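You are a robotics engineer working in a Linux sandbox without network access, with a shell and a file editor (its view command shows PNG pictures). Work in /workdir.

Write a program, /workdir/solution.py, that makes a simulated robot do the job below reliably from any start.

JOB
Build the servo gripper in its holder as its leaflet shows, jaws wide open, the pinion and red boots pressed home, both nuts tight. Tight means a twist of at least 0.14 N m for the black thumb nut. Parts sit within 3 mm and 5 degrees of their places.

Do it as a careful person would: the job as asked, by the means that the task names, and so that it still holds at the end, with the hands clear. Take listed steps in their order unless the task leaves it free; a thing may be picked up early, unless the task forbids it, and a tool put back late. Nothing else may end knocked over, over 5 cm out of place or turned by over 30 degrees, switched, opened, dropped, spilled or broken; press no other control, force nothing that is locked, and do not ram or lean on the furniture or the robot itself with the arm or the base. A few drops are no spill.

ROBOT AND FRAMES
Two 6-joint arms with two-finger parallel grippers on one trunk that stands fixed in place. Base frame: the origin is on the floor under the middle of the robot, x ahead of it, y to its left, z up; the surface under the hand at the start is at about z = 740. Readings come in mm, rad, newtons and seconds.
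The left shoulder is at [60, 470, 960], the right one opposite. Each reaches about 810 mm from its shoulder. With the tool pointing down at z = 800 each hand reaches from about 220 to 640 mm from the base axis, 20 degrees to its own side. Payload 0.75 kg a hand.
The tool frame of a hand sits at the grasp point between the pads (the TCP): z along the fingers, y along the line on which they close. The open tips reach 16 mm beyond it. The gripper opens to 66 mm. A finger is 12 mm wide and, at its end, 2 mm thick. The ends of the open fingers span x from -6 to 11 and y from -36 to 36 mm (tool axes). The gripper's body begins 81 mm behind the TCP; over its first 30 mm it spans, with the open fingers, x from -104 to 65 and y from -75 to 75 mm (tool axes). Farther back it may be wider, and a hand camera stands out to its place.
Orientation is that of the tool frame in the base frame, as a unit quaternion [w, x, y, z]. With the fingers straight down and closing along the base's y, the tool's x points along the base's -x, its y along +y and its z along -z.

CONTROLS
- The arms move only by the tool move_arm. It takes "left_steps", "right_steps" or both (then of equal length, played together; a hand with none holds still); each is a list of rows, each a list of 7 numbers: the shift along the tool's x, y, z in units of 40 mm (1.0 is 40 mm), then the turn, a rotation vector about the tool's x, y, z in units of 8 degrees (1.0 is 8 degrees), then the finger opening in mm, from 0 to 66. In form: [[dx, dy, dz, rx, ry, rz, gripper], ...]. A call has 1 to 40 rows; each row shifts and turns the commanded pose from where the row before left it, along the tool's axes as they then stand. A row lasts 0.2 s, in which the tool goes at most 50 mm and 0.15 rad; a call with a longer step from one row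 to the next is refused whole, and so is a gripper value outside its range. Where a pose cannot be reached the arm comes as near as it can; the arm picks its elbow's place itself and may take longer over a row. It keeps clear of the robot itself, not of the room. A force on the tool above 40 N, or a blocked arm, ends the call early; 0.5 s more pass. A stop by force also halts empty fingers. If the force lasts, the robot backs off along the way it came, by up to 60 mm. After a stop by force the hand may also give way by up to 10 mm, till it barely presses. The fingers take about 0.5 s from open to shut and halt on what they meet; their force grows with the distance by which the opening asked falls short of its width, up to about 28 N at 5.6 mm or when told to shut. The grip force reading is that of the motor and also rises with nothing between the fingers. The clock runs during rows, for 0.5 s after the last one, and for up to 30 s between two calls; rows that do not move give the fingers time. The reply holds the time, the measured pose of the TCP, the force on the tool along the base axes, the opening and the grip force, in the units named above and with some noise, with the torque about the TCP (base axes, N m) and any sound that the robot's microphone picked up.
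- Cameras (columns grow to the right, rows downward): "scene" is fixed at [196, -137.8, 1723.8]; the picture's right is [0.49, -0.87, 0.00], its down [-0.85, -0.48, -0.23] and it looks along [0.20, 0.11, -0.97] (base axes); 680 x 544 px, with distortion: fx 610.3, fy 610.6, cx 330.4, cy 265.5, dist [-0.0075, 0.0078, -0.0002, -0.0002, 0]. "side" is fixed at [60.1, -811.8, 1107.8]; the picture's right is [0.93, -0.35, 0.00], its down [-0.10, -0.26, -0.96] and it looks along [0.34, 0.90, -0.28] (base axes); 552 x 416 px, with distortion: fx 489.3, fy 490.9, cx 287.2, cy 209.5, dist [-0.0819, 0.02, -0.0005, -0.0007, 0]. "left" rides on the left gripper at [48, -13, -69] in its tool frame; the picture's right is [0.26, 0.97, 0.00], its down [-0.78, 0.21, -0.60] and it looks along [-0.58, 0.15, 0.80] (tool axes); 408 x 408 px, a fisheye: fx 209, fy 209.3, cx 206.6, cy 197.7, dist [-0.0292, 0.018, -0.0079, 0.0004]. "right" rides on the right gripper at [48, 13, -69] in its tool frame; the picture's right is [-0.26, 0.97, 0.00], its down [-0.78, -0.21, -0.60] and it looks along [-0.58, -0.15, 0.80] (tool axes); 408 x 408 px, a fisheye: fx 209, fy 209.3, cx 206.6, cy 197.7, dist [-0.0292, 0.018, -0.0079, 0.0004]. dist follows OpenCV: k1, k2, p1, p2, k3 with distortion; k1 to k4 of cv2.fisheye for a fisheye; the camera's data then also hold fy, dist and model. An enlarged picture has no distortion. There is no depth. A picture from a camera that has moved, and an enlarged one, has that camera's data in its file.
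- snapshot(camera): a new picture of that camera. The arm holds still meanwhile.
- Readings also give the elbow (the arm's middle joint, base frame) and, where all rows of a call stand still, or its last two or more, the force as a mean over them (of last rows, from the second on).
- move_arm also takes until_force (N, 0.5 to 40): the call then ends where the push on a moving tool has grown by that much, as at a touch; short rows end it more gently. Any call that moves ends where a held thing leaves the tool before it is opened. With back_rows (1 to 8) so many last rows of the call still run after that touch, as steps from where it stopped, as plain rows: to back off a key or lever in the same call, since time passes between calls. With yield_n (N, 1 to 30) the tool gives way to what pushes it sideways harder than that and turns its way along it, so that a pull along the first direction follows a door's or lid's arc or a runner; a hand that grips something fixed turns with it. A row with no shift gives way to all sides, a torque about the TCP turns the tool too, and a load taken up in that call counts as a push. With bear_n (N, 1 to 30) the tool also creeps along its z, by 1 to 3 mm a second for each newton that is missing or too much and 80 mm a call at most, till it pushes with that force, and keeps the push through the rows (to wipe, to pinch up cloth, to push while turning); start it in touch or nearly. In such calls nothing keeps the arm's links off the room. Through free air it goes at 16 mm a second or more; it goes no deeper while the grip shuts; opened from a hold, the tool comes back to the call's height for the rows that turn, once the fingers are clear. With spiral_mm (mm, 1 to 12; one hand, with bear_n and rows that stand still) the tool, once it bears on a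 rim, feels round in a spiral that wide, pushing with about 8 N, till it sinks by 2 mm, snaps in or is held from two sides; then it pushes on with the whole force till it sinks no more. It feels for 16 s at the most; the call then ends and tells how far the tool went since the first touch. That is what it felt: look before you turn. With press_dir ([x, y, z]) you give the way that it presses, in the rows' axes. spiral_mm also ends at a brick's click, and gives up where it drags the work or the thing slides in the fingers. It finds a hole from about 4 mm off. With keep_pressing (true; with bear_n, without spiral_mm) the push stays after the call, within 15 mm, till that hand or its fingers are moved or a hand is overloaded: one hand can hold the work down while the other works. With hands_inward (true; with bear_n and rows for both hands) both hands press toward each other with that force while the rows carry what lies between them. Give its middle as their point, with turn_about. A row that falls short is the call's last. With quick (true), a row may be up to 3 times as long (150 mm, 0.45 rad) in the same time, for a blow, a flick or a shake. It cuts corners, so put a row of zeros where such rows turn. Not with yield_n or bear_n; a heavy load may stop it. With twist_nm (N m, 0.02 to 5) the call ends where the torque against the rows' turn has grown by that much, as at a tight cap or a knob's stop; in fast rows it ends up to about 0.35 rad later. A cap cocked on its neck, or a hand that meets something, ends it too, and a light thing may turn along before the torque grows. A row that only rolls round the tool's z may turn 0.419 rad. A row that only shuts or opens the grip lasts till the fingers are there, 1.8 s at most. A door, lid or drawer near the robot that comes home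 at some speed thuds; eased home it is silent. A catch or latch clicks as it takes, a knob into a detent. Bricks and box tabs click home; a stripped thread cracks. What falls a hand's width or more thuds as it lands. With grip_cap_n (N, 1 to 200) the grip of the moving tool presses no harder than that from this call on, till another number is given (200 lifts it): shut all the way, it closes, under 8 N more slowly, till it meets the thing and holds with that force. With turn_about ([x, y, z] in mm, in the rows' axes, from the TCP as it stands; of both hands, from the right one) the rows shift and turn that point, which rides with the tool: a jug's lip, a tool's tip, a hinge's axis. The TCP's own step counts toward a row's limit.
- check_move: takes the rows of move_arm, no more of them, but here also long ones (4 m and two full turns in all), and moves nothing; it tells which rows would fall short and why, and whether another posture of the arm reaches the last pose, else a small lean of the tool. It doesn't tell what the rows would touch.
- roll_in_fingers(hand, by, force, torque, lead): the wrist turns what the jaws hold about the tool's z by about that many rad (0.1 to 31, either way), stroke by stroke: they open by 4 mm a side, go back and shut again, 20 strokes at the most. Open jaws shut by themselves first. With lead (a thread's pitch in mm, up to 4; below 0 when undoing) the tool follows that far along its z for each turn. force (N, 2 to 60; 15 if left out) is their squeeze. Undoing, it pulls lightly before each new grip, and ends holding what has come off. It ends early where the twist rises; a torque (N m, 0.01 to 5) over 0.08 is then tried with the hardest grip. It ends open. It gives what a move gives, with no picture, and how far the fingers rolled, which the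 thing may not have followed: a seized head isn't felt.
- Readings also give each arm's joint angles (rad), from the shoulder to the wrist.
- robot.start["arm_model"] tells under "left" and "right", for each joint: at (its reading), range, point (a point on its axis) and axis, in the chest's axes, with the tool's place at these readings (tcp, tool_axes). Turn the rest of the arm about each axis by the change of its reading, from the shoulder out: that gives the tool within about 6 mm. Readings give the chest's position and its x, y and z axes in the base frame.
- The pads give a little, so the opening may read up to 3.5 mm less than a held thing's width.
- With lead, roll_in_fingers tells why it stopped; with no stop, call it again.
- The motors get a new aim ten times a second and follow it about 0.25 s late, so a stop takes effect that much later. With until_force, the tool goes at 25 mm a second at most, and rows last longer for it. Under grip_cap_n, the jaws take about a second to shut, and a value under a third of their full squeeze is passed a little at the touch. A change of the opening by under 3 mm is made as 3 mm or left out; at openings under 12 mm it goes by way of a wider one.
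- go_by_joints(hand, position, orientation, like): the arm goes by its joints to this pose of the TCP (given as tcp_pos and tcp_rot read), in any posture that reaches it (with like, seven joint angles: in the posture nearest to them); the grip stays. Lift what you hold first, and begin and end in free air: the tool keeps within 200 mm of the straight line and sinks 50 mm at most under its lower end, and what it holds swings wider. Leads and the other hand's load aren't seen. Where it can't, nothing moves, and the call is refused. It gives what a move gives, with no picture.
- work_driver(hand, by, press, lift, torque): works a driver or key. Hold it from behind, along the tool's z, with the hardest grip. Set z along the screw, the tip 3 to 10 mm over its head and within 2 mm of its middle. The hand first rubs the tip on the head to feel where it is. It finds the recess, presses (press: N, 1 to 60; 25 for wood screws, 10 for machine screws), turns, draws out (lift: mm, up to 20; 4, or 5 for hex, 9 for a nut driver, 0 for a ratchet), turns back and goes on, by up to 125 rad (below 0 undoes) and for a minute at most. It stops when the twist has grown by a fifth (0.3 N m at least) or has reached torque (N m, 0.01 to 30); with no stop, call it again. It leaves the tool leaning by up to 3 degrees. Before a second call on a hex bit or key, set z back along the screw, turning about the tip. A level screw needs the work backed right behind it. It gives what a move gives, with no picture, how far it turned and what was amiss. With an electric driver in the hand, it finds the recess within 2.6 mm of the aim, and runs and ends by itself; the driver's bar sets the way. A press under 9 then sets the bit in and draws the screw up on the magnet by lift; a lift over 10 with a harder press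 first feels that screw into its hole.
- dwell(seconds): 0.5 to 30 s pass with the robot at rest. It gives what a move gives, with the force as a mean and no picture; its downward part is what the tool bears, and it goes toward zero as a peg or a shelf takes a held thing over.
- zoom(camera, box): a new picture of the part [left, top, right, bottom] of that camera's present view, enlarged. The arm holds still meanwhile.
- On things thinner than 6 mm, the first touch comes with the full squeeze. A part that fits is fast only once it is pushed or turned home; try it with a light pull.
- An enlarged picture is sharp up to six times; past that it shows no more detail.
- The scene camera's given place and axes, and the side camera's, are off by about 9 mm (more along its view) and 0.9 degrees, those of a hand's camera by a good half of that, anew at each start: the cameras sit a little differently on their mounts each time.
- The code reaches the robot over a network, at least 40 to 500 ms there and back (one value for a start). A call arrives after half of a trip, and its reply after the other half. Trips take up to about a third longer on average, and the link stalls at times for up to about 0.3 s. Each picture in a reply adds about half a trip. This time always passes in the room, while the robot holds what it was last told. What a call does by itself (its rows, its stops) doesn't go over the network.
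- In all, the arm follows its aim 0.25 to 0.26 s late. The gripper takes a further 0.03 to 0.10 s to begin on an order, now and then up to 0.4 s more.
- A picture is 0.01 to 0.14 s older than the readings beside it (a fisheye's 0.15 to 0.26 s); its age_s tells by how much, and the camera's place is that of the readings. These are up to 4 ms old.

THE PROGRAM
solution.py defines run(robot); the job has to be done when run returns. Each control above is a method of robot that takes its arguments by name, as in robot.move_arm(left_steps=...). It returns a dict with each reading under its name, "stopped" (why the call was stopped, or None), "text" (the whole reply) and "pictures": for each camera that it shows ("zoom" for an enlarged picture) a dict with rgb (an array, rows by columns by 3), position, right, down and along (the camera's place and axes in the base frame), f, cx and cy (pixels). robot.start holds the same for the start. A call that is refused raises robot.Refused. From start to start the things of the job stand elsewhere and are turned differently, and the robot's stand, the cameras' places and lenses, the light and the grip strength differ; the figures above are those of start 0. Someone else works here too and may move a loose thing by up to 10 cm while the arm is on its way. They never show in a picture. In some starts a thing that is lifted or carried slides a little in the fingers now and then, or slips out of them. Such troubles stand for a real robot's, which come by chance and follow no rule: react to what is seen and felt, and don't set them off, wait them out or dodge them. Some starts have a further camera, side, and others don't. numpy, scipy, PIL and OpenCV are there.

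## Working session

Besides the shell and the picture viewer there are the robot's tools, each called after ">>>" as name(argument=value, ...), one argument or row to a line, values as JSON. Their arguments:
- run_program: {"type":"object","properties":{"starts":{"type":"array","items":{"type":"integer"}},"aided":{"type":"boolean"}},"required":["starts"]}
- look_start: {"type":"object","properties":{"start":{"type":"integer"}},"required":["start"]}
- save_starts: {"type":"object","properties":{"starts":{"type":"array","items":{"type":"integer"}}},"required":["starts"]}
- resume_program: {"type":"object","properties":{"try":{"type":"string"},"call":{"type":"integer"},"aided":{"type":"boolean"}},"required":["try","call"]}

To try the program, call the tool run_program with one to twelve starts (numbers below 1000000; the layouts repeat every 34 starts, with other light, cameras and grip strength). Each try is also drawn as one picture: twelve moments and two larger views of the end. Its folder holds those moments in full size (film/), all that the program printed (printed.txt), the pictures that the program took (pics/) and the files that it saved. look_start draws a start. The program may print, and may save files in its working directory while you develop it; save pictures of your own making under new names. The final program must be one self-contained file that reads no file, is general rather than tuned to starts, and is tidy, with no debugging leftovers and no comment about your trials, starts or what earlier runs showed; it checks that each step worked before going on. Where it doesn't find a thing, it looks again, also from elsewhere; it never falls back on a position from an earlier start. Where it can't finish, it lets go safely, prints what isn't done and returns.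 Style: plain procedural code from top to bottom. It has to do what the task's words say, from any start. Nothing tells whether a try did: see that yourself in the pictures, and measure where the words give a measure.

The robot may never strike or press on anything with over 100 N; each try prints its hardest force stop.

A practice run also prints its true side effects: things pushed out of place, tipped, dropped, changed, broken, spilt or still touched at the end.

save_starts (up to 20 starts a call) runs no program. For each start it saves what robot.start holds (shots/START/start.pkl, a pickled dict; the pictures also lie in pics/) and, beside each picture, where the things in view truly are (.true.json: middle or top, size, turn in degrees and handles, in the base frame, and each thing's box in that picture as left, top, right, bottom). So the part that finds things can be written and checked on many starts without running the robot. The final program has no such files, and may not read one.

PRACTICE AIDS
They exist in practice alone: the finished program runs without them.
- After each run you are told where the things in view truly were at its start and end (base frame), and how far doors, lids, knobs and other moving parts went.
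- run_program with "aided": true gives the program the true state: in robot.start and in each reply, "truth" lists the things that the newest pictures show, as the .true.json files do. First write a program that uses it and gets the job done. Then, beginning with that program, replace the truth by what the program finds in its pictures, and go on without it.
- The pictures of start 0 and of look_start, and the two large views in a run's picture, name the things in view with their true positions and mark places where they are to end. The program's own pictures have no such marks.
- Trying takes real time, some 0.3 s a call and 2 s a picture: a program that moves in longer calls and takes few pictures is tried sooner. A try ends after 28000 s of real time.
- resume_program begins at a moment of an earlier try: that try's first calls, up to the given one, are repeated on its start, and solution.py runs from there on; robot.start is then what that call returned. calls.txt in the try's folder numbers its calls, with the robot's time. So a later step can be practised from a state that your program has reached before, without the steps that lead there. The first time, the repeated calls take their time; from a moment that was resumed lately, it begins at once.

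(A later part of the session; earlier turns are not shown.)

```bash
cd /workdir; cat > lg.sh <<'EOF'
for d in runs/$1_*; do echo "== $d"; grep -v 'cal miss\|  try\| try\|candid\|fixt\|TEXT\|CHECK' $d/log.txt | cut -c1-200 | awk '/refine/{printf "%s/%s ",$6,$10; next}/SURVEY|part /{$1="";$2="";$3="";printf "%s;",$0;next}{print}' | tr -s ' '; done
EOF
sh lg.sh 017; grep -h 'try holder' runs/017_start0/log.txt | head -2
```

```text
== runs/017_start0
0.65/2.1 5 6 HOLDER True [487.57 -51.28 740.09 -1.57] []
0.68/1.4 0.56/0.7 0.54/0.2 0.60/0.9 0.57/0.1 0.56/0.2 0.59/0.8 18 39 calibrated left 6 [0.06 0.66 0.35] [487.52 -52.45 739.41 -1.57] [-0.3 -0.08 0.43 0.33 -0.91 -3.88] [3.7 -0.1 -0.7 0.1 -0.1 -0.3]
18 39 looseness 0.749815960882032
0.71/2.4 0.58/1.3 0.60/0.3 0.65/0.9 0.55/0.1 0.61/0.3 0.64/0.5 32 71 calibrated right 6 [0.01 3.45 -0.13] [486.9 -55.21 739.62 -1.57] [0.78 0.17 -0.07 -3. -0.24 -2.09] [1.6 3.9 -9.3 0.1 0.2 0.3]
32 71 looseness 0.7221070903722103
0.64/0.3 servo [2.7 0.3 -0.4] -0.5; plate [2.4 -0.2 -0.4] 0.3; pinion [1. -0.1 -0.4] 0.1; rack [2.2 0.7 -0.4] -0.1; rack [1.9 0.3 -0.4] -0.5; cover [0.9 0.4 -0.4] -0.5; nut [1.7 0.5 -0.4] -4.0; nut [1.3 -0.2 -0.4] 0.0; boot [2.2 -0.5 -0.4] -0.2; boot [2.1 -0.8 -0.4] 179.0;0.59/1.7 servo [0. 0.5 0. ] -0.0 z -0.3;0.62/1.5 servo [0.3 0.3 0. ] 0.1 z -0.5;0.62/0.8 plate [-0.2 -0.3 0. ] 0.1 z 0.4;0.60/0.8 plate [-0. -0.2 0. ] -0.0 z 0.3;0.65/1.4 pinion [-0.7 -0.9 0. ] 0.0 z 0.6;0.62/0.5 rack [-0.1 -1. 0. ] -0.1 z 0.3;0.68/0.3 rack [-0. -0.4 0. ] -0.0 z 0.1;0.67/0.3 rack [-0.6 -0.5 0. ] 0.2 z 0.1;0.81/0.4 cover [-0.3 -0.2 0. ] 0.1 z 0.2;0.42/0.4 nut [-0.3 -0.3 0. ] -0.0 z 0.3;0.50/1.8 nut [-0.9 -0.3 0. ] 0.0 z 0.6;0.51/1.6 nut [-0.1 0. 0. ] 0.0 z 0.6;0.66/2.3 boot [0.2 0.7 0. ] 0.0 z -0.9;0.65/3.5 boot [0.4 0.6 0. ] 0.8 z -1.0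;0.66/2.9 boot [0.3 0.4 0. ] 0.2 z -0.7;79 137 [-0.52 3.33 -0.16] [0.74 0.01 -0.02 -2.95 -0.25 -2.21]
79 137 END cpu 21
== runs/017_start14
0.58/0.8 5 6 HOLDER True [485.17 111.69 739.76 -1.56] []
0.63/4.6 0.57/2.4 0.52/0.2 0.58/0.6 0.52/0.2 0.55/0.4 0.54/1.0 18 33 calibrated left 6 [-0.36 3.92 0.31] [486.07 103.33 739.16 -1.56] [-1.06 -0.14 0.29 1.56 0.26 -3.13] [-0.2 -2.1 -18.1 0.2 0.1 0.1]
18 33 looseness 0.7832284251456287
0.69/2.5 0.54/7.8 0.56/1.7 0.66/0.6 0.53/1.4 0.56/1.5 0.61/0.7 32 62 calibrated right 6 [0.85 -3.75 0.32] [486.2 106.96 738.81 -1.56] [-2.31 -0.39 -0.32 10.03 -1.92 -0.99] [3.6 2.8 -6.7 0.5 0. 0.1]
32 62 looseness 1.25572705114704
0.58/0.1 servo [0.8 11.1 -1.2] 0.5; plate [-0.4 13.4 -1.2] 0.0; pinion [1.7 13.1 -1.2] -7.0; rack [-0.1 10.3 -1.2] 1.1; rack [-0.8 11.5 -1.2] 1.0; cover [1.8 10.9 -1.2] 0.8; nut [0.2 10.7 -1.2] 6.0; nut [1.8 11.4 -1.2] 5.0; boot [2.3 12.3 -1.2] 0.3; boot [1.5 10.7 -1.2] 0.8;0.65/4.9 servo [-0.2 -0.2 0. ] -0.1 z -0.4;0.61/2.2 servo [-0.1 -0. 0. ] -0.2 z -0.5;0.67/8.9 pinion [-0. 0.1 0. ] -7.1 z 0.6;0.71/1.1 pinion [-0.1 -0.5 0. ] -0.2 z 0.3;0.66/2.4 rack [-1. -0.6 0. ] 0.2 z -0.4;0.67/1.5 rack [-0.1 0.5 0. ] 0.1 z -0.3;0.64/0.7 rack [-0.9 0.1 0. ] 0.0 z -0.3;0.63/0.5 rack [-0.2 -0.2 0. ] 0.3 z -0.2;0.71/0.5 cover [1.1 -1.2 0. ] -0.2 z 0.0;0.53/1.2 nut [-0.4 -0.9 0. ] 0.0 z 0.2;0.54/0.6 nut [-0.2 -0.5 0. ] 0.0 z -0.0;0.45/0.7 nut [0.8 -1.2 0. ] -0.0 z 0.2;0.70/1.4 boot [1.5 0.7 0. ] 1.0 z -0.3;0.71/2.5 boot [0.6 0.4 0. ] -0.2 z -0.6;0.78/2.1 boot [-0.1 -0.2 0. ] -0.0 z -0.6;0.75/3.6 boot [0.2 0.7 0. ] -0.1 z -0.8;84 117 [-0.15 -2.34 1.2 ] [-2.45 -0.58 -0.32 10.2 -1.69 -1.48]
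84 117 END cpu 22
== runs/017_start3
0.64/1.7 5 6 HOLDER True [519.55 103.89 740.18 -1.56] []
0.71/4.2 0.61/4.1 0.59/0.2 0.58/1.1 0.59/0.6 0.61/0.2 0.62/0.5 18 33 calibrated left 6 [-5.37 0.59 0.06] [532.92 100.03 740. -1.57] [0.6 -0.07 0.26 -2.32 -1.18 -0.72] [-5.6 -3.1 -7.4 0.1 -0.2 -0.3]
18 33 looseness 0.8307827177384884
0.66/1.3 0.43/0.8 0.49/0.1 0.60/0.5 0.45/0.2 0.45/0.4 0.57/0.5 32 63 calibrated right 6 [0.89 1.18 0.03] [532.03 98.69 739.98 -1.57] [-0.31 -0.02 -0.01 1.45 0.67 -2.58] [-2.4 -0.1 7.9 0.2 0.2 -0.1]
32 63 looseness 0.7
0.64/0.2 servo [-3.4 3.8 -0. ] -0.4; plate [-3.1 3.9 -0. ] 0.2; pinion [-3.2 3.3 -0. ] -0.2; rack [-2.7 3.5 -0. ] 0.2; rack [-2. 3.4 -0. ] -0.7; cover [-2.8 3.5 -0. ] -0.3; nut [-2.8 4. -0. ] 3.0; nut [-3.1 4.2 -0. ] 2.0; boot [-3. 4.9 -0. ] 0.3; boot [-2.7 4.7 -0. ] -0.1;0.59/1.2 servo [0.5 0.1 0. ] 0.1 z -0.3;0.63/1.8 servo [-0.2 0.3 0. ] 0.3 z -0.5;0.57/0.1 plate [0.2 -0.2 0. ] 0.0 z 0.1;0.54/0.2 plate [-0.3 0.3 0. ] 0.1 z 0.2;0.54/1.2 pinion [-0.1 -1.1 0. ] 0.1 z 0.5;0.53/0.5 rack [-0.3 -0.9 0. ] 0.2 z -0.1;0.75/0.4 cover [-0.5 0.1 0. ] 0.1 z 0.1;0.74/0.1 cover [-0. -0.2 0. ] 0.1 z 0.0;0.34/0.2 0.41/0.7 nut [-0.5 -0.3 0. ] -0.0 z 0.4;0.41/1.1 nut [-0.1 -0.9 0. ] -0.0 z 0.5;0.44/1.4 nut [-0.4 -0.5 0. ] -0.0 z 0.5;0.62/3.6 boot [-0.1 0.5 0. ] -0.2 z -0.9;0.61/3.0 boot [1.1 0.9 0. ] -0.0 z -0.5;80 114 [-0.39 1.91 0.06] [-0.43 -0.2 0.03 1.55 0.78 -2.84]
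80 114 END cpu 21
4 6  try holder 0.93 0.43 0.36 [504.9 -50.9 90. ]
4 6  try holder 0.93 0.47 0.67 [504.9 -50.9 -90. ]
```

```bash
cd /workdir && ls && wc -l src/*.py devlib.py && cat src/a_geometry.py src/b_shapes.py src/c_models.py
```

```text
__pycache__
base.py
dev0.py
devlib.py
ed.py
fake.py
fm.py
kin0.py
lay.py
lay2.py
lg.sh
lib0.py
meas.py
mont.py
pics
plot.py
pm.py
rec.py
rect.py
replay.py
runs
shots
show.py
solution.py
src
start0
t1.py
t10.py
t11.py
t12.py
t13.py
t14.py
t15.py
t16.py
t17.py
t18.py
t19.py
t2.py
t20.py
t21.py
t22.py
t23.py
t3.py
t4.py
t5.py
t6.py
t7.py
t8.py
t9.py
v
   97 src/a_geometry.py
  101 src/b_shapes.py
  126 src/c_models.py
  191 src/d_vision.py
   59 src/e_arm.py
  219 src/f_calibration.py
  228 src/g_motion.py
  160 src/h_planning.py
  228 src/i_survey.py
  157 src/j_handling.py
   67 src/k_steps.py
   76 devlib.py
 1709 total
import itertools

import cv2
import numpy as np
from scipy.spatial import ConvexHull

# ---------------------------------------------------------------------------
# Poses: 4 x 4 matrices, millimetres and radians
# ---------------------------------------------------------------------------

DEG = np.pi / 180
UP = np.array([0.0, 0.0, 1.0])


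def unit(v):
    return np.asarray(v, float) / (np.linalg.norm(v, axis=-1, keepdims=True) + 1e-12)


def shift(x, y=None, z=None):
    pose = np.eye(4)
    pose[:3, 3] = x if y is None else (x, y, z)
    return pose


def turn(vector):
    pose = np.eye(4)
    pose[:3, :3] = cv2.Rodrigues(np.asarray(vector, float))[0]
    return pose


def turn_x(angle):
    return turn([angle, 0, 0])


def turn_y(angle):
    return turn([0, angle, 0])


def turn_z(angle):
    return turn([0, 0, angle])


def inverse(pose):
    result = np.eye(4)
    result[:3, :3] = pose[:3, :3].T
    result[:3, 3] = -pose[:3, :3].T @ pose[:3, 3]
    return result


def apply(pose, points):
    return np.asarray(points, float) @ pose[:3, :3].T + pose[:3, 3]


def from_six(six):
    """Pose from a shift and a rotation vector."""
    return shift(six[:3]) @ turn(six[3:])


def to_six(pose):
    rot = pose[:3, :3]
    axis = np.array([rot[2, 1] - rot[1, 2], rot[0, 2] - rot[2, 0], rot[1, 0] - rot[0, 1]]) / 2
    sine, cosine = np.linalg.norm(axis), (np.trace(rot) - 1) / 2
    if cosine < -0.99:
        vector = cv2.Rodrigues(np.ascontiguousarray(rot))[0].ravel()
    else:
        vector = axis * (np.arctan2(sine, cosine) / sine if sine > 1e-9 else 1.0)
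    return np.concatenate([pose[:3, 3], vector])


def yaw_of(pose):
    return np.arctan2(pose[1, 0] - pose[0, 1], pose[0, 0] + pose[1, 1])


def tilt_of(pose):
    return np.arccos(np.clip(pose[2, 2], -1, 1))


def wrap(angle, period=2 * np.pi):
    return (angle + period / 2) % period - period / 2


def spread(mm, degrees):
    """The covariance of a pose, from one or three standard deviations of each kind."""
    return np.diag(np.concatenate([np.ones(3) * mm, np.ones(3) * degrees * DEG]) ** 2)


def between(start, end, share):
    """The pose that share of the way along the straight line and the shortest turn."""
    pose = start @ turn(to_six(inverse(start) @ end)[3:] * share)
    pose[:3, 3] = start[:3, 3] + share * (end[:3, 3] - start[:3, 3])
    return pose


def lifted(pose, height):
    return shift(0, 0, height) @ pose


# ---------------------------------------------------------------------------
# Shapes: convex solids (what they hide and hit) and their edges (what is seen)
# ---------------------------------------------------------------------------

EDGE_STEP = 1.5


def hull_planes(corners):
    """Faces [nx, ny, nz, d] of the convex hull; inside is n.p + d < 0."""
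    planes = ConvexHull(corners).equations
    return planes[np.unique(planes.round(4), axis=0, return_index=True)[1]]


def segment(a, b):
    """Samples [point, direction] along a straight edge."""
    a, b = np.asarray(a, float), np.asarray(b, float)
    count = max(1, int(round(np.linalg.norm(b - a) / EDGE_STEP)))
    points = a + (np.arange(count)[:, None] + 0.5) / count * (b - a)
    return np.hstack([points, np.tile(unit(b - a), (count, 1))])


def outline(polygon, z):
    return np.vstack([segment([*a, z], [*b, z]) for a, b in zip(polygon, np.roll(polygon, -1, 0))])


def circle(x, y, radius, z):
    count = max(12, int(2 * np.pi * radius / EDGE_STEP))
    a = np.arange(count) * 2 * np.pi / count
    return np.column_stack([x + radius * np.cos(a), y + radius * np.sin(a), 0 * a + z,
                            -np.sin(a), np.cos(a), 0 * a])


def rectangle(x0, x1, y0, y1):
    return np.array([[x0, y0], [x1, y0], [x1, y1], [x0, y1]], float)


def raised(polygon, z0, z1):
    return np.array([[x, y, z] for z in (z0, z1) for x, y in polygon])


def block(x0, x1, y0, y1, z0, z1):
    polygon = rectangle(x0, x1, y0, y1)
    edges = [outline(polygon, z0), outline(polygon, z1)]
    edges += [segment([x, y, z0], [x, y, z1]) for x, y in polygon]
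    return {"corners": raised(polygon, z0, z1), "edges": np.vstack(edges)}


def loft(near, far):
    """The solid between two polygons in space; the far one's sides are no edges."""
    edges = [segment(a, b) for a, b in [*zip(near, far), *zip(near, np.roll(near, -1, 0))]]
    return {"corners": np.vstack([near, far]).astype(float), "edges": np.vstack(edges)}


def rounded_slab(half_x, half_y, radius, z0, z1):
    polygon = []
    for quarter, (sx, sy) in enumerate([(1, 1), (-1, 1), (-1, -1), (1, -1)]):
        for a in (quarter + np.linspace(0, 1, 4)) * np.pi / 2:
            polygon.append([sx * (half_x - radius) + radius * np.cos(a),
                            sy * (half_y - radius) + radius * np.sin(a)])
    polygon = np.array(polygon)
    return {"corners": raised(polygon, z0, z1),
            "edges": np.vstack([outline(polygon, z0), outline(polygon, z1)])}


def cylinder(x, y, radius, z0, z1, rims=(0, 1)):
    a = np.arange(16) * np.pi / 8
    polygon = np.column_stack([x + radius * np.cos(a), y + radius * np.sin(a)])
    edges = [np.zeros((0, 6))] + [circle(x, y, radius, (z0, z1)[rim]) for rim in rims]
    return {"corners": raised(polygon, z0, z1), "edges": np.vstack(edges),
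            "round": (x, y, radius, z0, z1)}


def depth_outside(solids, points):
    """How far each point lies outside the nearest solid (below zero: inside)."""
    planes, starts = solids
    distance = points @ planes[:, :3].T + planes[:, 3]
    return np.maximum.reduceat(distance, starts, axis=1).min(axis=1)


def join_solids(plane_sets):
    starts = np.cumsum([0] + [len(planes) for planes in plane_sets[:-1]])
    return np.vstack(plane_sets), starts


def make_shape(pieces, marks=(), hidden=()):
    """Union of pieces. Marks are further edges; hidden pieces have no edges."""
    solids = join_solids([hull_planes(piece["corners"]) for piece in [*pieces, *hidden]])
    edges = np.vstack([piece["edges"] for piece in pieces])
    first = unit(np.cross(edges[:, 3:], [0.31, 0.17, 0.93]))
    second = np.cross(edges[:, 3:], first)
    filled = sum(depth_outside(solids, edges[:, :3] + 0.4 * (np.cos(a) * first + np.sin(a) * second)) < 0
                 for a in (np.arange(24) + 0.37) * np.pi / 12)
    edges = edges[(np.abs(filled - 12) > 2) & (filled < 22)]
    corners = np.vstack([piece["corners"] for piece in [*pieces, *hidden]])
    return {"solids": solids, "edges": np.vstack([edges, *marks]), "marks": np.vstack([edges[:0], *marks]),
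            "corners": corners,
            "low": corners.min(axis=0), "high": corners.max(axis=0),
            "pieces": [piece["corners"] for piece in [*pieces, *hidden]],
            "rounds": [piece["round"] for piece in pieces if "round" in piece]}


# ---------------------------------------------------------------------------
# The kit and the gripper. A part's frame has z up as it is built in, from its underside.
# ---------------------------------------------------------------------------

SIDES = (-1, 1)
STUD_Y = 33.0
TOOTH = 2 * np.pi / 24


def mirrored(side, near, far):
    return sorted([side * near, side * far])


def housing_shape():
    """The origin is on the table under the servo's shaft."""
    pieces = [block(-42, -10.6, -42, 42, 4, 32.7), block(30.6, 42, -42, 42, 4, 32.7)]
    for side in SIDES:
        pieces += [block(-42, 42, *mirrored(side, 10.6, 42), 4, 32.7),
                   block(-42, 42, *mirrored(side, 27, 42), 32.7, 45),
                   cylinder(0, side * STUD_Y, 3, 45, 72.5, rims=())]
    marks = [circle(0, side * STUD_Y, 2.7, 72.7) for side in SIDES] + [outline(rectangle(-10.6, 30.6, -10.6, 10.6), 32.7)]
    return make_shape(pieces, marks, hidden=[block(-12, 32, -12, 12, 4, 7)])


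def holder_shape():
    """The tray that the housing stands in, with a millimetre of play."""
    pieces = []
    for side in SIDES:
        pieces += [block(-48, 48, *mirrored(side, 43.3, 48), 0, 18),
                   block(*mirrored(side, 43.3, 48), -48, 48, 0, 18),
                   block(*mirrored(side, 48, 57.5), -47.7, 47.7, 0, 3)]
    return make_shape(pieces, [circle(side * 53.5, y, 3.7, 3.3) for side in SIDES for y in (-35.8, 35.8)])


def servo_shape():
    pieces = [block(-20, 20, -10, 10, 0, 35), block(-27, 27, -9, 9, 25.1, 27.4),
              cylinder(-10, 0, 3, 36, 42, rims=())]
    holes = [circle(a * 24.4, b * 5, 1.8, 27.4) for a in SIDES for b in SIDES]
    return make_shape(pieces, holes + [circle(-10, 0, 3, 42)] * 3)


def plate_shape():
    pieces, marks = [rounded_slab(50, 42, 5, 0, 4)], [circle(0, 0, 7.4, 4)]
    for side in SIDES:
        pieces += [block(-50, 50, *mirrored(side, 20.4, 24.6), 4, 12),
                   block(*mirrored(side, 46.5, 50), -20.4, 20.4, 4, 10),
                   cylinder(0, side * STUD_Y, 8, 4, 12)]
        pieces += [block(*mirrored(end, 15, 46.5), *mirrored(side, 8.8, 11.2), 4, 5.5) for end in SIDES]
        marks.append(circle(0, side * STUD_Y, 3.3, 12))
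    return make_shape(pieces, marks)


def pinion_shape():
    marks = [circle(0, 0, 5.1, 25)]
    for tooth in range(24):
        flanks = [[10.8, -1.0, 12.3], [12.9, -0.35, 12.3], [12.9, 0.35, 12.3], [10.8, 1.0, 12.3]]
        a, b, c, d = apply(turn_z(tooth * TOOTH), flanks)
        marks += [segment(a, b), segment(c, d)]
    pieces = [cylinder(0, 0, 6, 12.3, 24.1), cylinder(0, 0, 12.6, 4.5, 12.2, rims=())]
    return make_shape(pieces, marks, hidden=[cylinder(0, 0, 6, 0, 4.5)])


def rack_shape():
    """The origin is under the post's middle; the bar runs along -x with its teeth toward -y."""
    pieces = [block(-6, 6, -8, 8, 0, 48.8), block(-56, 6, 12, 20, 0, 7.6), block(-6, 6, 8, 12, 2.5, 7.6)]
    return make_shape(pieces, [outline(rectangle(-4.8, 4.8, -6.8, 6.8), 50)])


def cover_shape():
    holes = [circle(0, 0, 6.5, 8)] + [circle(0, side * STUD_Y, 3.3, 8) for side in SIDES]
    return make_shape([rounded_slab(18, 42, 8, 0, 8)], holes)


def nut_shape():
    return make_shape([cylinder(0, 0, 10.7, 6, 14.9), cylinder(0, 0, 6.75, 0, 6)], [circle(0, 0, 9.6, 16)])


def boot_shape():
    mouth, seam = outline(rectangle(-7.7, 7.7, -9.6, 9.6), 0), outline(rectangle(-9.4, 9.4, -11.4, 11.4), 21)
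    return make_shape([block(-9.4, 9.4, -11.4, 11.4, 0, 24)], [mouth, seam])


def finger_shape(side):
    """One finger of the shut gripper, in the tool frame."""
    mirror = np.array([1, side, 1])
    tip = np.array([[-0.9, 0, 16], [9.3, 0, 16], [9.3, 0.1, 16], [-0.9, 0.1, 16]])
    middle = np.array([[-14.4, 3.7, -22], [16.3, 3.7, -22], [16.3, 19.4, -22], [-14.4, 19.4, -22]])
    root = [(16.3, -22), (25, -31), (28, -38), (27, -44), (21, -50), (21, -81), (-22, -81), (-22, -45), (-14.4, -22)]
    root = np.array([[x, y, z] for x, z in root for y in (4.5, 24)])
    return make_shape([loft(tip * mirror, middle * mirror)], hidden=[{"corners": root * mirror}])


SHAPES = {"holder": holder_shape(), "housing": housing_shape(), "servo": servo_shape(), "plate": plate_shape(),
          "pinion": pinion_shape(), "rack": rack_shape(), "cover": cover_shape(), "nut": nut_shape(),
          "boot": boot_shape()}
FINGERS = {side: finger_shape(side) for side in SIDES}


def surface_points(corners, spacing):
    """Points on the lines between all corners of a convex solid, no closer together than needed."""
    shares = np.linspace(0, 1, int(np.ptp(corners, axis=0).max() / spacing) + 2)[:, None, None, None]
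    points = (corners[:, None] * shares + corners * (1 - shares)).reshape(-1, 3)
    points = np.vstack([corners, points[depth_outside(join_solids([hull_planes(corners)]), points) > -0.3]])
    return points[np.sort(np.unique(np.round(points / spacing), axis=0, return_index=True)[1])]


def hand_points():
    """The gripper's bar, its two camera housings and the wrist."""
    solids = [block(-25, 25, -76, 76, -110, -80), block(38, 65, -25, 25, -86, -57),
              block(-104, -62, -23, 23, -125, -87), block(-45, 32, -32, 32, -235, -110)]
    return np.vstack([surface_points(solid["corners"], 22) for solid in solids])


TIP = np.array([4.2, 0.0, 15.0])
HAND_POINTS = hand_points()
FINGER_POINTS = np.vstack([surface_points(piece, spacing) for piece, spacing in zip(FINGERS[1]["pieces"], (3.5, 9))])


def finger_points(opening):
    return np.vstack([(FINGER_POINTS + [0, opening / 2, 0]) * [1, side, 1] for side in SIDES])


def finger_bodies(tool, opening):
    return [(FINGERS[side], tool @ shift(0, side * opening / 2, 0)) for side in SIDES]
```

```bash
cd /workdir && cat src/d_vision.py src/e_arm.py
```

```text
# ---------------------------------------------------------------------------
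# Finding a known shape in a picture. A body is a pair (shape, pose).
# ---------------------------------------------------------------------------

def make_view(picture):
    """An enlarged picture with its lens and its colour gradients."""
    rgb = cv2.GaussianBlur(np.asarray(picture["rgb"], np.float32), (0, 0), 0.8)
    red, green, blue = np.moveaxis(rgb, 2, 0)
    tones = np.dstack([(red + green + blue) / 3, (red - green) * 0.9, (red + green - 2 * blue) * 0.5])
    level = cv2.GaussianBlur(tones[..., 0], (0, 0), 7)[..., None] + 25
    gradients = np.dstack([cv2.Sobel(tones, cv2.CV_32F, 1, 0), cv2.Sobel(tones, cv2.CV_32F, 0, 1)]) / (8 * level)
    grain = float(np.median(np.linalg.norm(gradients[::3, ::3], axis=2)))
    return {"rgb": rgb, "gradients": gradients, "faint": 0.003 + 1.5 * grain,
            "f": picture["f"], "centre": np.array([picture["cx"], picture["cy"]]),
            "size": np.array(rgb.shape[1::-1])}


def project(view, points):
    """Pixels of points that are given in the camera's frame."""
    return points[..., :2] / np.maximum(points[..., 2:], 1e-3) * view["f"] + view["centre"]


def sample(image, pixels):
    pixels = np.asarray(pixels, np.float32)
    flat = pixels.reshape(-1, 2)
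    padded = np.vstack([flat, np.zeros((-len(flat) % 256 + 256, 2), np.float32)]).reshape(-1, 256, 2)
    values = cv2.remap(image, padded, None, cv2.INTER_LINEAR, borderMode=cv2.BORDER_REPLICATE)
    return values.reshape(-1, *image.shape[2:])[:len(flat)].reshape(*pixels.shape[:-1], *image.shape[2:])


def in_picture(view, points, margin=3):
    pixels = project(view, points)
    return (points[:, 2] > 10) & np.all((pixels > margin) & (pixels < view["size"] - 1 - margin), axis=1)


def blocked(bodies, points, grow=-0.2):
    """Whether the bodies stand between the camera and each point (all in the camera's frame)."""
    result = np.zeros(len(points), bool)
    for shape, pose in bodies:
        planes, starts = shape["solids"]
        normals = planes[:, :3] @ pose[:3, :3].T
        at_camera = planes[:, 3] - normals @ pose[:3, 3] - grow
        rate = points @ normals.T
        rate[np.abs(rate) < 1e-9] = 1e-9
        crossing = -at_camera / rate
        enter = np.maximum.reduceat(np.where(rate < 0, crossing, 0), starts, axis=1)
        leave = np.minimum.reduceat(np.where(rate > 0, crossing, 1), starts, axis=1)
        result |= np.any(np.maximum(enter, 0) < np.minimum(leave, 1), axis=1)
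    return result


def seen_edges(view, bodies, screens=(), most=600):
    """Edge samples of the bodies that nothing hides, in the camera's frame."""
    edges = []
    for shape, pose in bodies:
        eye = inverse(pose)[:3, 3]
        own = [shape["edges"]]
        for x, y, radius, z0, z1 in shape["rounds"]:
            away = np.hypot(eye[0] - x, eye[1] - y)
            if away > 1.2 * radius:
                for side in (-1, 1):
                    a = np.arctan2(eye[1] - y, eye[0] - x) + side * np.arccos(radius / away)
                    foot = [x + radius * np.cos(a), y + radius * np.sin(a)]
                    own.append(segment([*foot, z0], [*foot, z1]))
        own = np.vstack(own)
        edges.append(np.hstack([apply(pose, own[:, :3]), own[:, 3:] @ pose[:3, :3].T]))
    edges = np.vstack(edges)
    edges = edges[in_picture(view, edges[:, :3])]
    edges = edges[np.linalg.norm(np.cross(unit(edges[:, :3]), edges[:, 3:]), axis=1) > 0.25]
    edges = edges[::1 + len(edges) // (3 * most)]
    edges = edges[~blocked(bodies, edges[:, :3])]
    edges = edges[~blocked(screens, edges[:, :3], grow=0.6)]
    return edges[::1 + len(edges) // (2 * most)]


def edge_pixels(view, edges):
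    """Where the edge samples lie in the picture, and their normals there."""
    pixels = project(view, edges[:, :3])
    along = unit(project(view, edges[:, :3] + 0.1 * edges[:, 3:]) - pixels)
    return pixels, along[:, ::-1] * [1, -1]


def edge_strength(view, pixels, normals):
    """Change of colour across the normals, and the part of it that runs the wrong way."""
    gradient = np.concatenate([sample(view["gradients"][..., :3], pixels),
                               sample(view["gradients"][..., 3:], pixels)], axis=-1)
    nx, ny = normals[..., :1], normals[..., 1:]
    across = np.linalg.norm(gradient[..., :3] * nx + gradient[..., 3:] * ny, axis=-1)
    along = np.linalg.norm(gradient[..., :3] * ny - gradient[..., 3:] * nx, axis=-1)
    return across, along


def match_edges(view, pixels, normals, reach):
    """For each sample the offset to the likeliest edge along its normal, and its merit."""
    offsets = np.arange(-24, 25) * max(0.5, reach / 20)
    offsets = offsets[np.abs(offsets) <= reach + 1]
    across, along = edge_strength(view, pixels[:, None] + offsets[:, None] * normals[:, None], normals[:, None])
    clear = np.maximum(across - 1.3 * along, 0)
    merit = clear ** 2 / (clear ** 2 + view["faint"] ** 2) * (0.75 + 0.25 * clear / (clear + 8 * view["faint"]))
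    merit[:, 1:-1] *= (across[:, 1:-1] >= across[:, :-2]) & (across[:, 1:-1] >= across[:, 2:])
    merit[:, [0, -1]] = 0
    best = np.clip(np.argmax(merit * np.exp(-(offsets / reach) ** 2), axis=1), 1, len(offsets) - 2)
    rows = np.arange(len(pixels))
    before, at, after = (across[rows, best + k] for k in (-1, 0, 1))
    fine = np.clip((before - after) / (2 * np.minimum(before - 2 * at + after, -1e-9)), -0.5, 0.5)
    return offsets[best] + fine * (offsets[1] - offsets[0]), merit[rows, best]


def pixel_slopes(view, points, normals, pivot):
    """How far samples move along their normals for small shifts and turns about the pivot."""
    depth = points[:, 2:]
    pull = np.hstack([normals, -np.sum(normals * points[:, :2], axis=1, keepdims=True) / depth]) * view["f"] / depth
    return np.hstack([pull @ pivot[:3, :3], np.cross(points - pivot[:3, 3], pull) @ pivot[:3, :3]])


def fit_edges(view, bodies, pivot, doubt, screens=(), start=None, reaches=(9, 6, 4, 3, 2, 2)):
    """Move the bodies as one, about the pivot, till their edges lie on the picture's.

    All poses are in the camera's frame. doubt is the covariance of the given place, along the
    pivot's axes. Gives the motion, the share of edges found, and the information that they hold.
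    """
    motion, trust = np.eye(4) if start is None else start, np.linalg.inv(doubt)
    result = {"motion": motion, "six": np.zeros(6), "found": 0.0, "count": 0, "information": np.zeros((6, 6))}
    for reach in reaches:
        edges = seen_edges(view, [(shape, motion @ pose) for shape, pose in bodies], screens)
        if len(edges) < 12:
            return dict(result, found=0.0)
        pixels, normals = edge_pixels(view, edges)
        offset, merit = match_edges(view, pixels, normals, reach)
        slopes = pixel_slopes(view, edges[:, :3], normals, motion @ pivot)
        so_far = to_six(inverse(pivot) @ motion @ pivot)
        worth = min(1.0, 40 / len(edges)) / max(0.5, reach / 5) ** 2
        step = np.zeros(6)
        for width in (1.2, 0.8, 0.6, 0.5):
            left_over = (offset - slopes @ step) / max(width * reach, 1.2)
            weight = worth * merit * np.maximum(1 - left_over ** 2, 0) ** 2
            information = slopes.T @ (slopes * weight[:, None])
            step = np.linalg.solve(information + trust, slopes.T @ (weight * offset) - trust @ so_far)
        motion = motion @ pivot @ from_six(step) @ inverse(pivot)
        near = np.exp(-((offset - slopes @ step) / 1.3) ** 2)
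        result = {"motion": motion, "six": to_six(inverse(pivot) @ motion @ pivot),
                  "found": float(np.mean(merit * near)), "count": len(edges), "information": information}
    return result


def direction_maps(view, coarse):
    """For eight edge directions, how well an edge near each pixel agrees (every coarse-th pixel)."""
    if ("maps", coarse) not in view:
        gx, gy = view["gradients"][..., :3], view["gradients"][..., 3:]
        xx, xy, yy = (gx * gx).sum(2), (gx * gy).sum(2), (gy * gy).sum(2)
        maps = []
        for a in np.arange(8) * np.pi / 8:
            across = xx * np.cos(a) ** 2 + xy * np.sin(2 * a) + yy * np.sin(a) ** 2
            clear = np.maximum(across - 4 * (xx + yy - across), 0).astype(np.float32)
            merit = cv2.dilate(clear / (clear + (2 * view["faint"]) ** 2), np.ones((coarse | 1, coarse | 1)))
            maps.append(cv2.GaussianBlur(merit, (0, 0), 0.6 * coarse)[::coarse, ::coarse])
        view["maps", coarse] = np.array(maps, np.float32)
    return view["maps", coarse]


def best_shift(view, pixels, normals, radius, coarse=3):
    """The shift in the picture, within the radius, that puts the most samples on edges."""
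    span = int(radius / coarse) + 1
    maps = np.pad(direction_maps(view, coarse), ((0, 0), (span, span + 1), (span, span + 1)))
    bins = np.round(np.arctan2(normals[:, 1], normals[:, 0]) * 8 / np.pi).astype(int) % 8
    score = np.zeros((2 * span + 1, 2 * span + 1), np.float32)
    for (column, row), which in zip(np.round(pixels / coarse).astype(int), bins):
        score += maps[which, row:row + 2 * span + 1, column:column + 2 * span + 1]
    steps = np.arange(-span, span + 1)
    score *= (1 - 0.12 * (steps[:, None] ** 2 + steps ** 2) / span ** 2) / len(pixels)
    row, column = np.unravel_index(np.argmax(score), score.shape)
    return np.array([steps[column], steps[row]]) * coarse, float(score[row, column])


def locate(view, bodies, pivot, doubt, screens=(), starts=None, radius=0.0, keep=3):
    """Like fit_edges, from several starting motions, each first slid by up to radius mm."""
    trials = []
    for start in starts or [np.eye(4)]:
        edges = seen_edges(view, [(shape, start @ pose) for shape, pose in bodies], screens, most=150)
        if len(edges) < 12:
            continue
        middle = np.median(edges[:, :3], axis=0)
        moved, score = best_shift(view, *edge_pixels(view, edges), radius * view["f"] / middle[2])
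        target = unit(middle + [*(moved * middle[2] / view["f"]), 0]) * np.linalg.norm(middle)
        trials.append((score, shift(target - middle) @ start))
    trials.sort(key=lambda trial: -trial[0])
    fits = [fit_edges(view, bodies, pivot, doubt, screens, start) for _, start in trials[:keep]]
    fits.append(fit_edges(view, bodies, pivot, doubt, screens, (starts or [None])[0]))
    return max(fits, key=lambda fit: fit["found"] * min(1.0, fit["count"] / 40))


# ---------------------------------------------------------------------------
# The arm's kinematics. Six joint angles, from the shoulder to the wrist.
# ---------------------------------------------------------------------------

HANDS = ("left", "right")
UPPER_ARM, FOREARM, HAND_LENGTH, ELBOW_BEND = 305.9, 300.0, 199.7, 0.196


def about_z(angle):
    c, s = np.cos(angle), np.sin(angle)
    return np.array([[c, -s, 0], [s, c, 0], [0, 0, 1]])


def about_y(angle):
    c, s = np.cos(angle), np.sin(angle)
    return np.array([[c, 0, s], [0, 1, 0], [-s, 0, c]])


def arm_frames(arm, joints):
    """The tool's pose, and the axis of each joint with a point on it."""
    way, shoulder = arm["way"], arm["shoulder"]
    base = about_z(way * joints[0])
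    elbow = shoulder + (base @ about_y(joints[1] + ELBOW_BEND))[:, 2] * UPPER_ARM
    fore = base @ about_y(joints[1] + joints[2])
    wrist = elbow + fore[:, 2] * FOREARM
    rolled = fore @ about_z(way * joints[3])
    pose = np.eye(4)
    pose[:3, :3] = rolled @ about_y(joints[4]) @ about_z(way * joints[5])
    pose[:3, 3] = wrist + pose[:3, 2] * HAND_LENGTH
    axes = np.array([way * UP, base[:, 1], base[:, 1], way * fore[:, 2], rolled[:, 1], way * pose[:3, 2]])
    return pose, axes, np.array([shoulder, shoulder, elbow, wrist, wrist, wrist])


def tool_pose(arm, joints):
    return arm_frames(arm, joints)[0]


def jacobian(arm, joints):
    """Shift (mm) and turn (rad) of the tool, along the base axes, for each joint."""
    pose, axes, points = arm_frames(arm, joints)
    return np.vstack([np.cross(axes, pose[:3, 3] - points).T, axes.T])


def joints_for(arm, pose):
    """The elbow-up posture for a pose, or None where it is out of reach."""
    wrist = pose[:3, 3] - pose[:3, 2] * HAND_LENGTH - arm["shoulder"]
    reach = np.linalg.norm(wrist)
    if not 60 < reach < UPPER_ARM + FOREARM - 0.5:
        return None
    heading, slope = np.arctan2(wrist[1], wrist[0]), np.arccos(wrist[2] / reach)
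    upper = slope - np.arccos((UPPER_ARM ** 2 + reach ** 2 - FOREARM ** 2) / (2 * UPPER_ARM * reach))
    fore = slope + np.arccos((FOREARM ** 2 + reach ** 2 - UPPER_ARM ** 2) / (2 * FOREARM * reach))
    rest = (about_z(heading) @ about_y(fore)).T @ pose[:3, :3]
    way = arm["way"]
    return np.array([way * heading, upper - ELBOW_BEND, fore - upper + ELBOW_BEND,
                     way * np.arctan2(rest[1, 2], rest[0, 2]), np.arccos(np.clip(rest[2, 2], -1, 1)),
                     way * np.arctan2(rest[2, 1], -rest[2, 0])])
```

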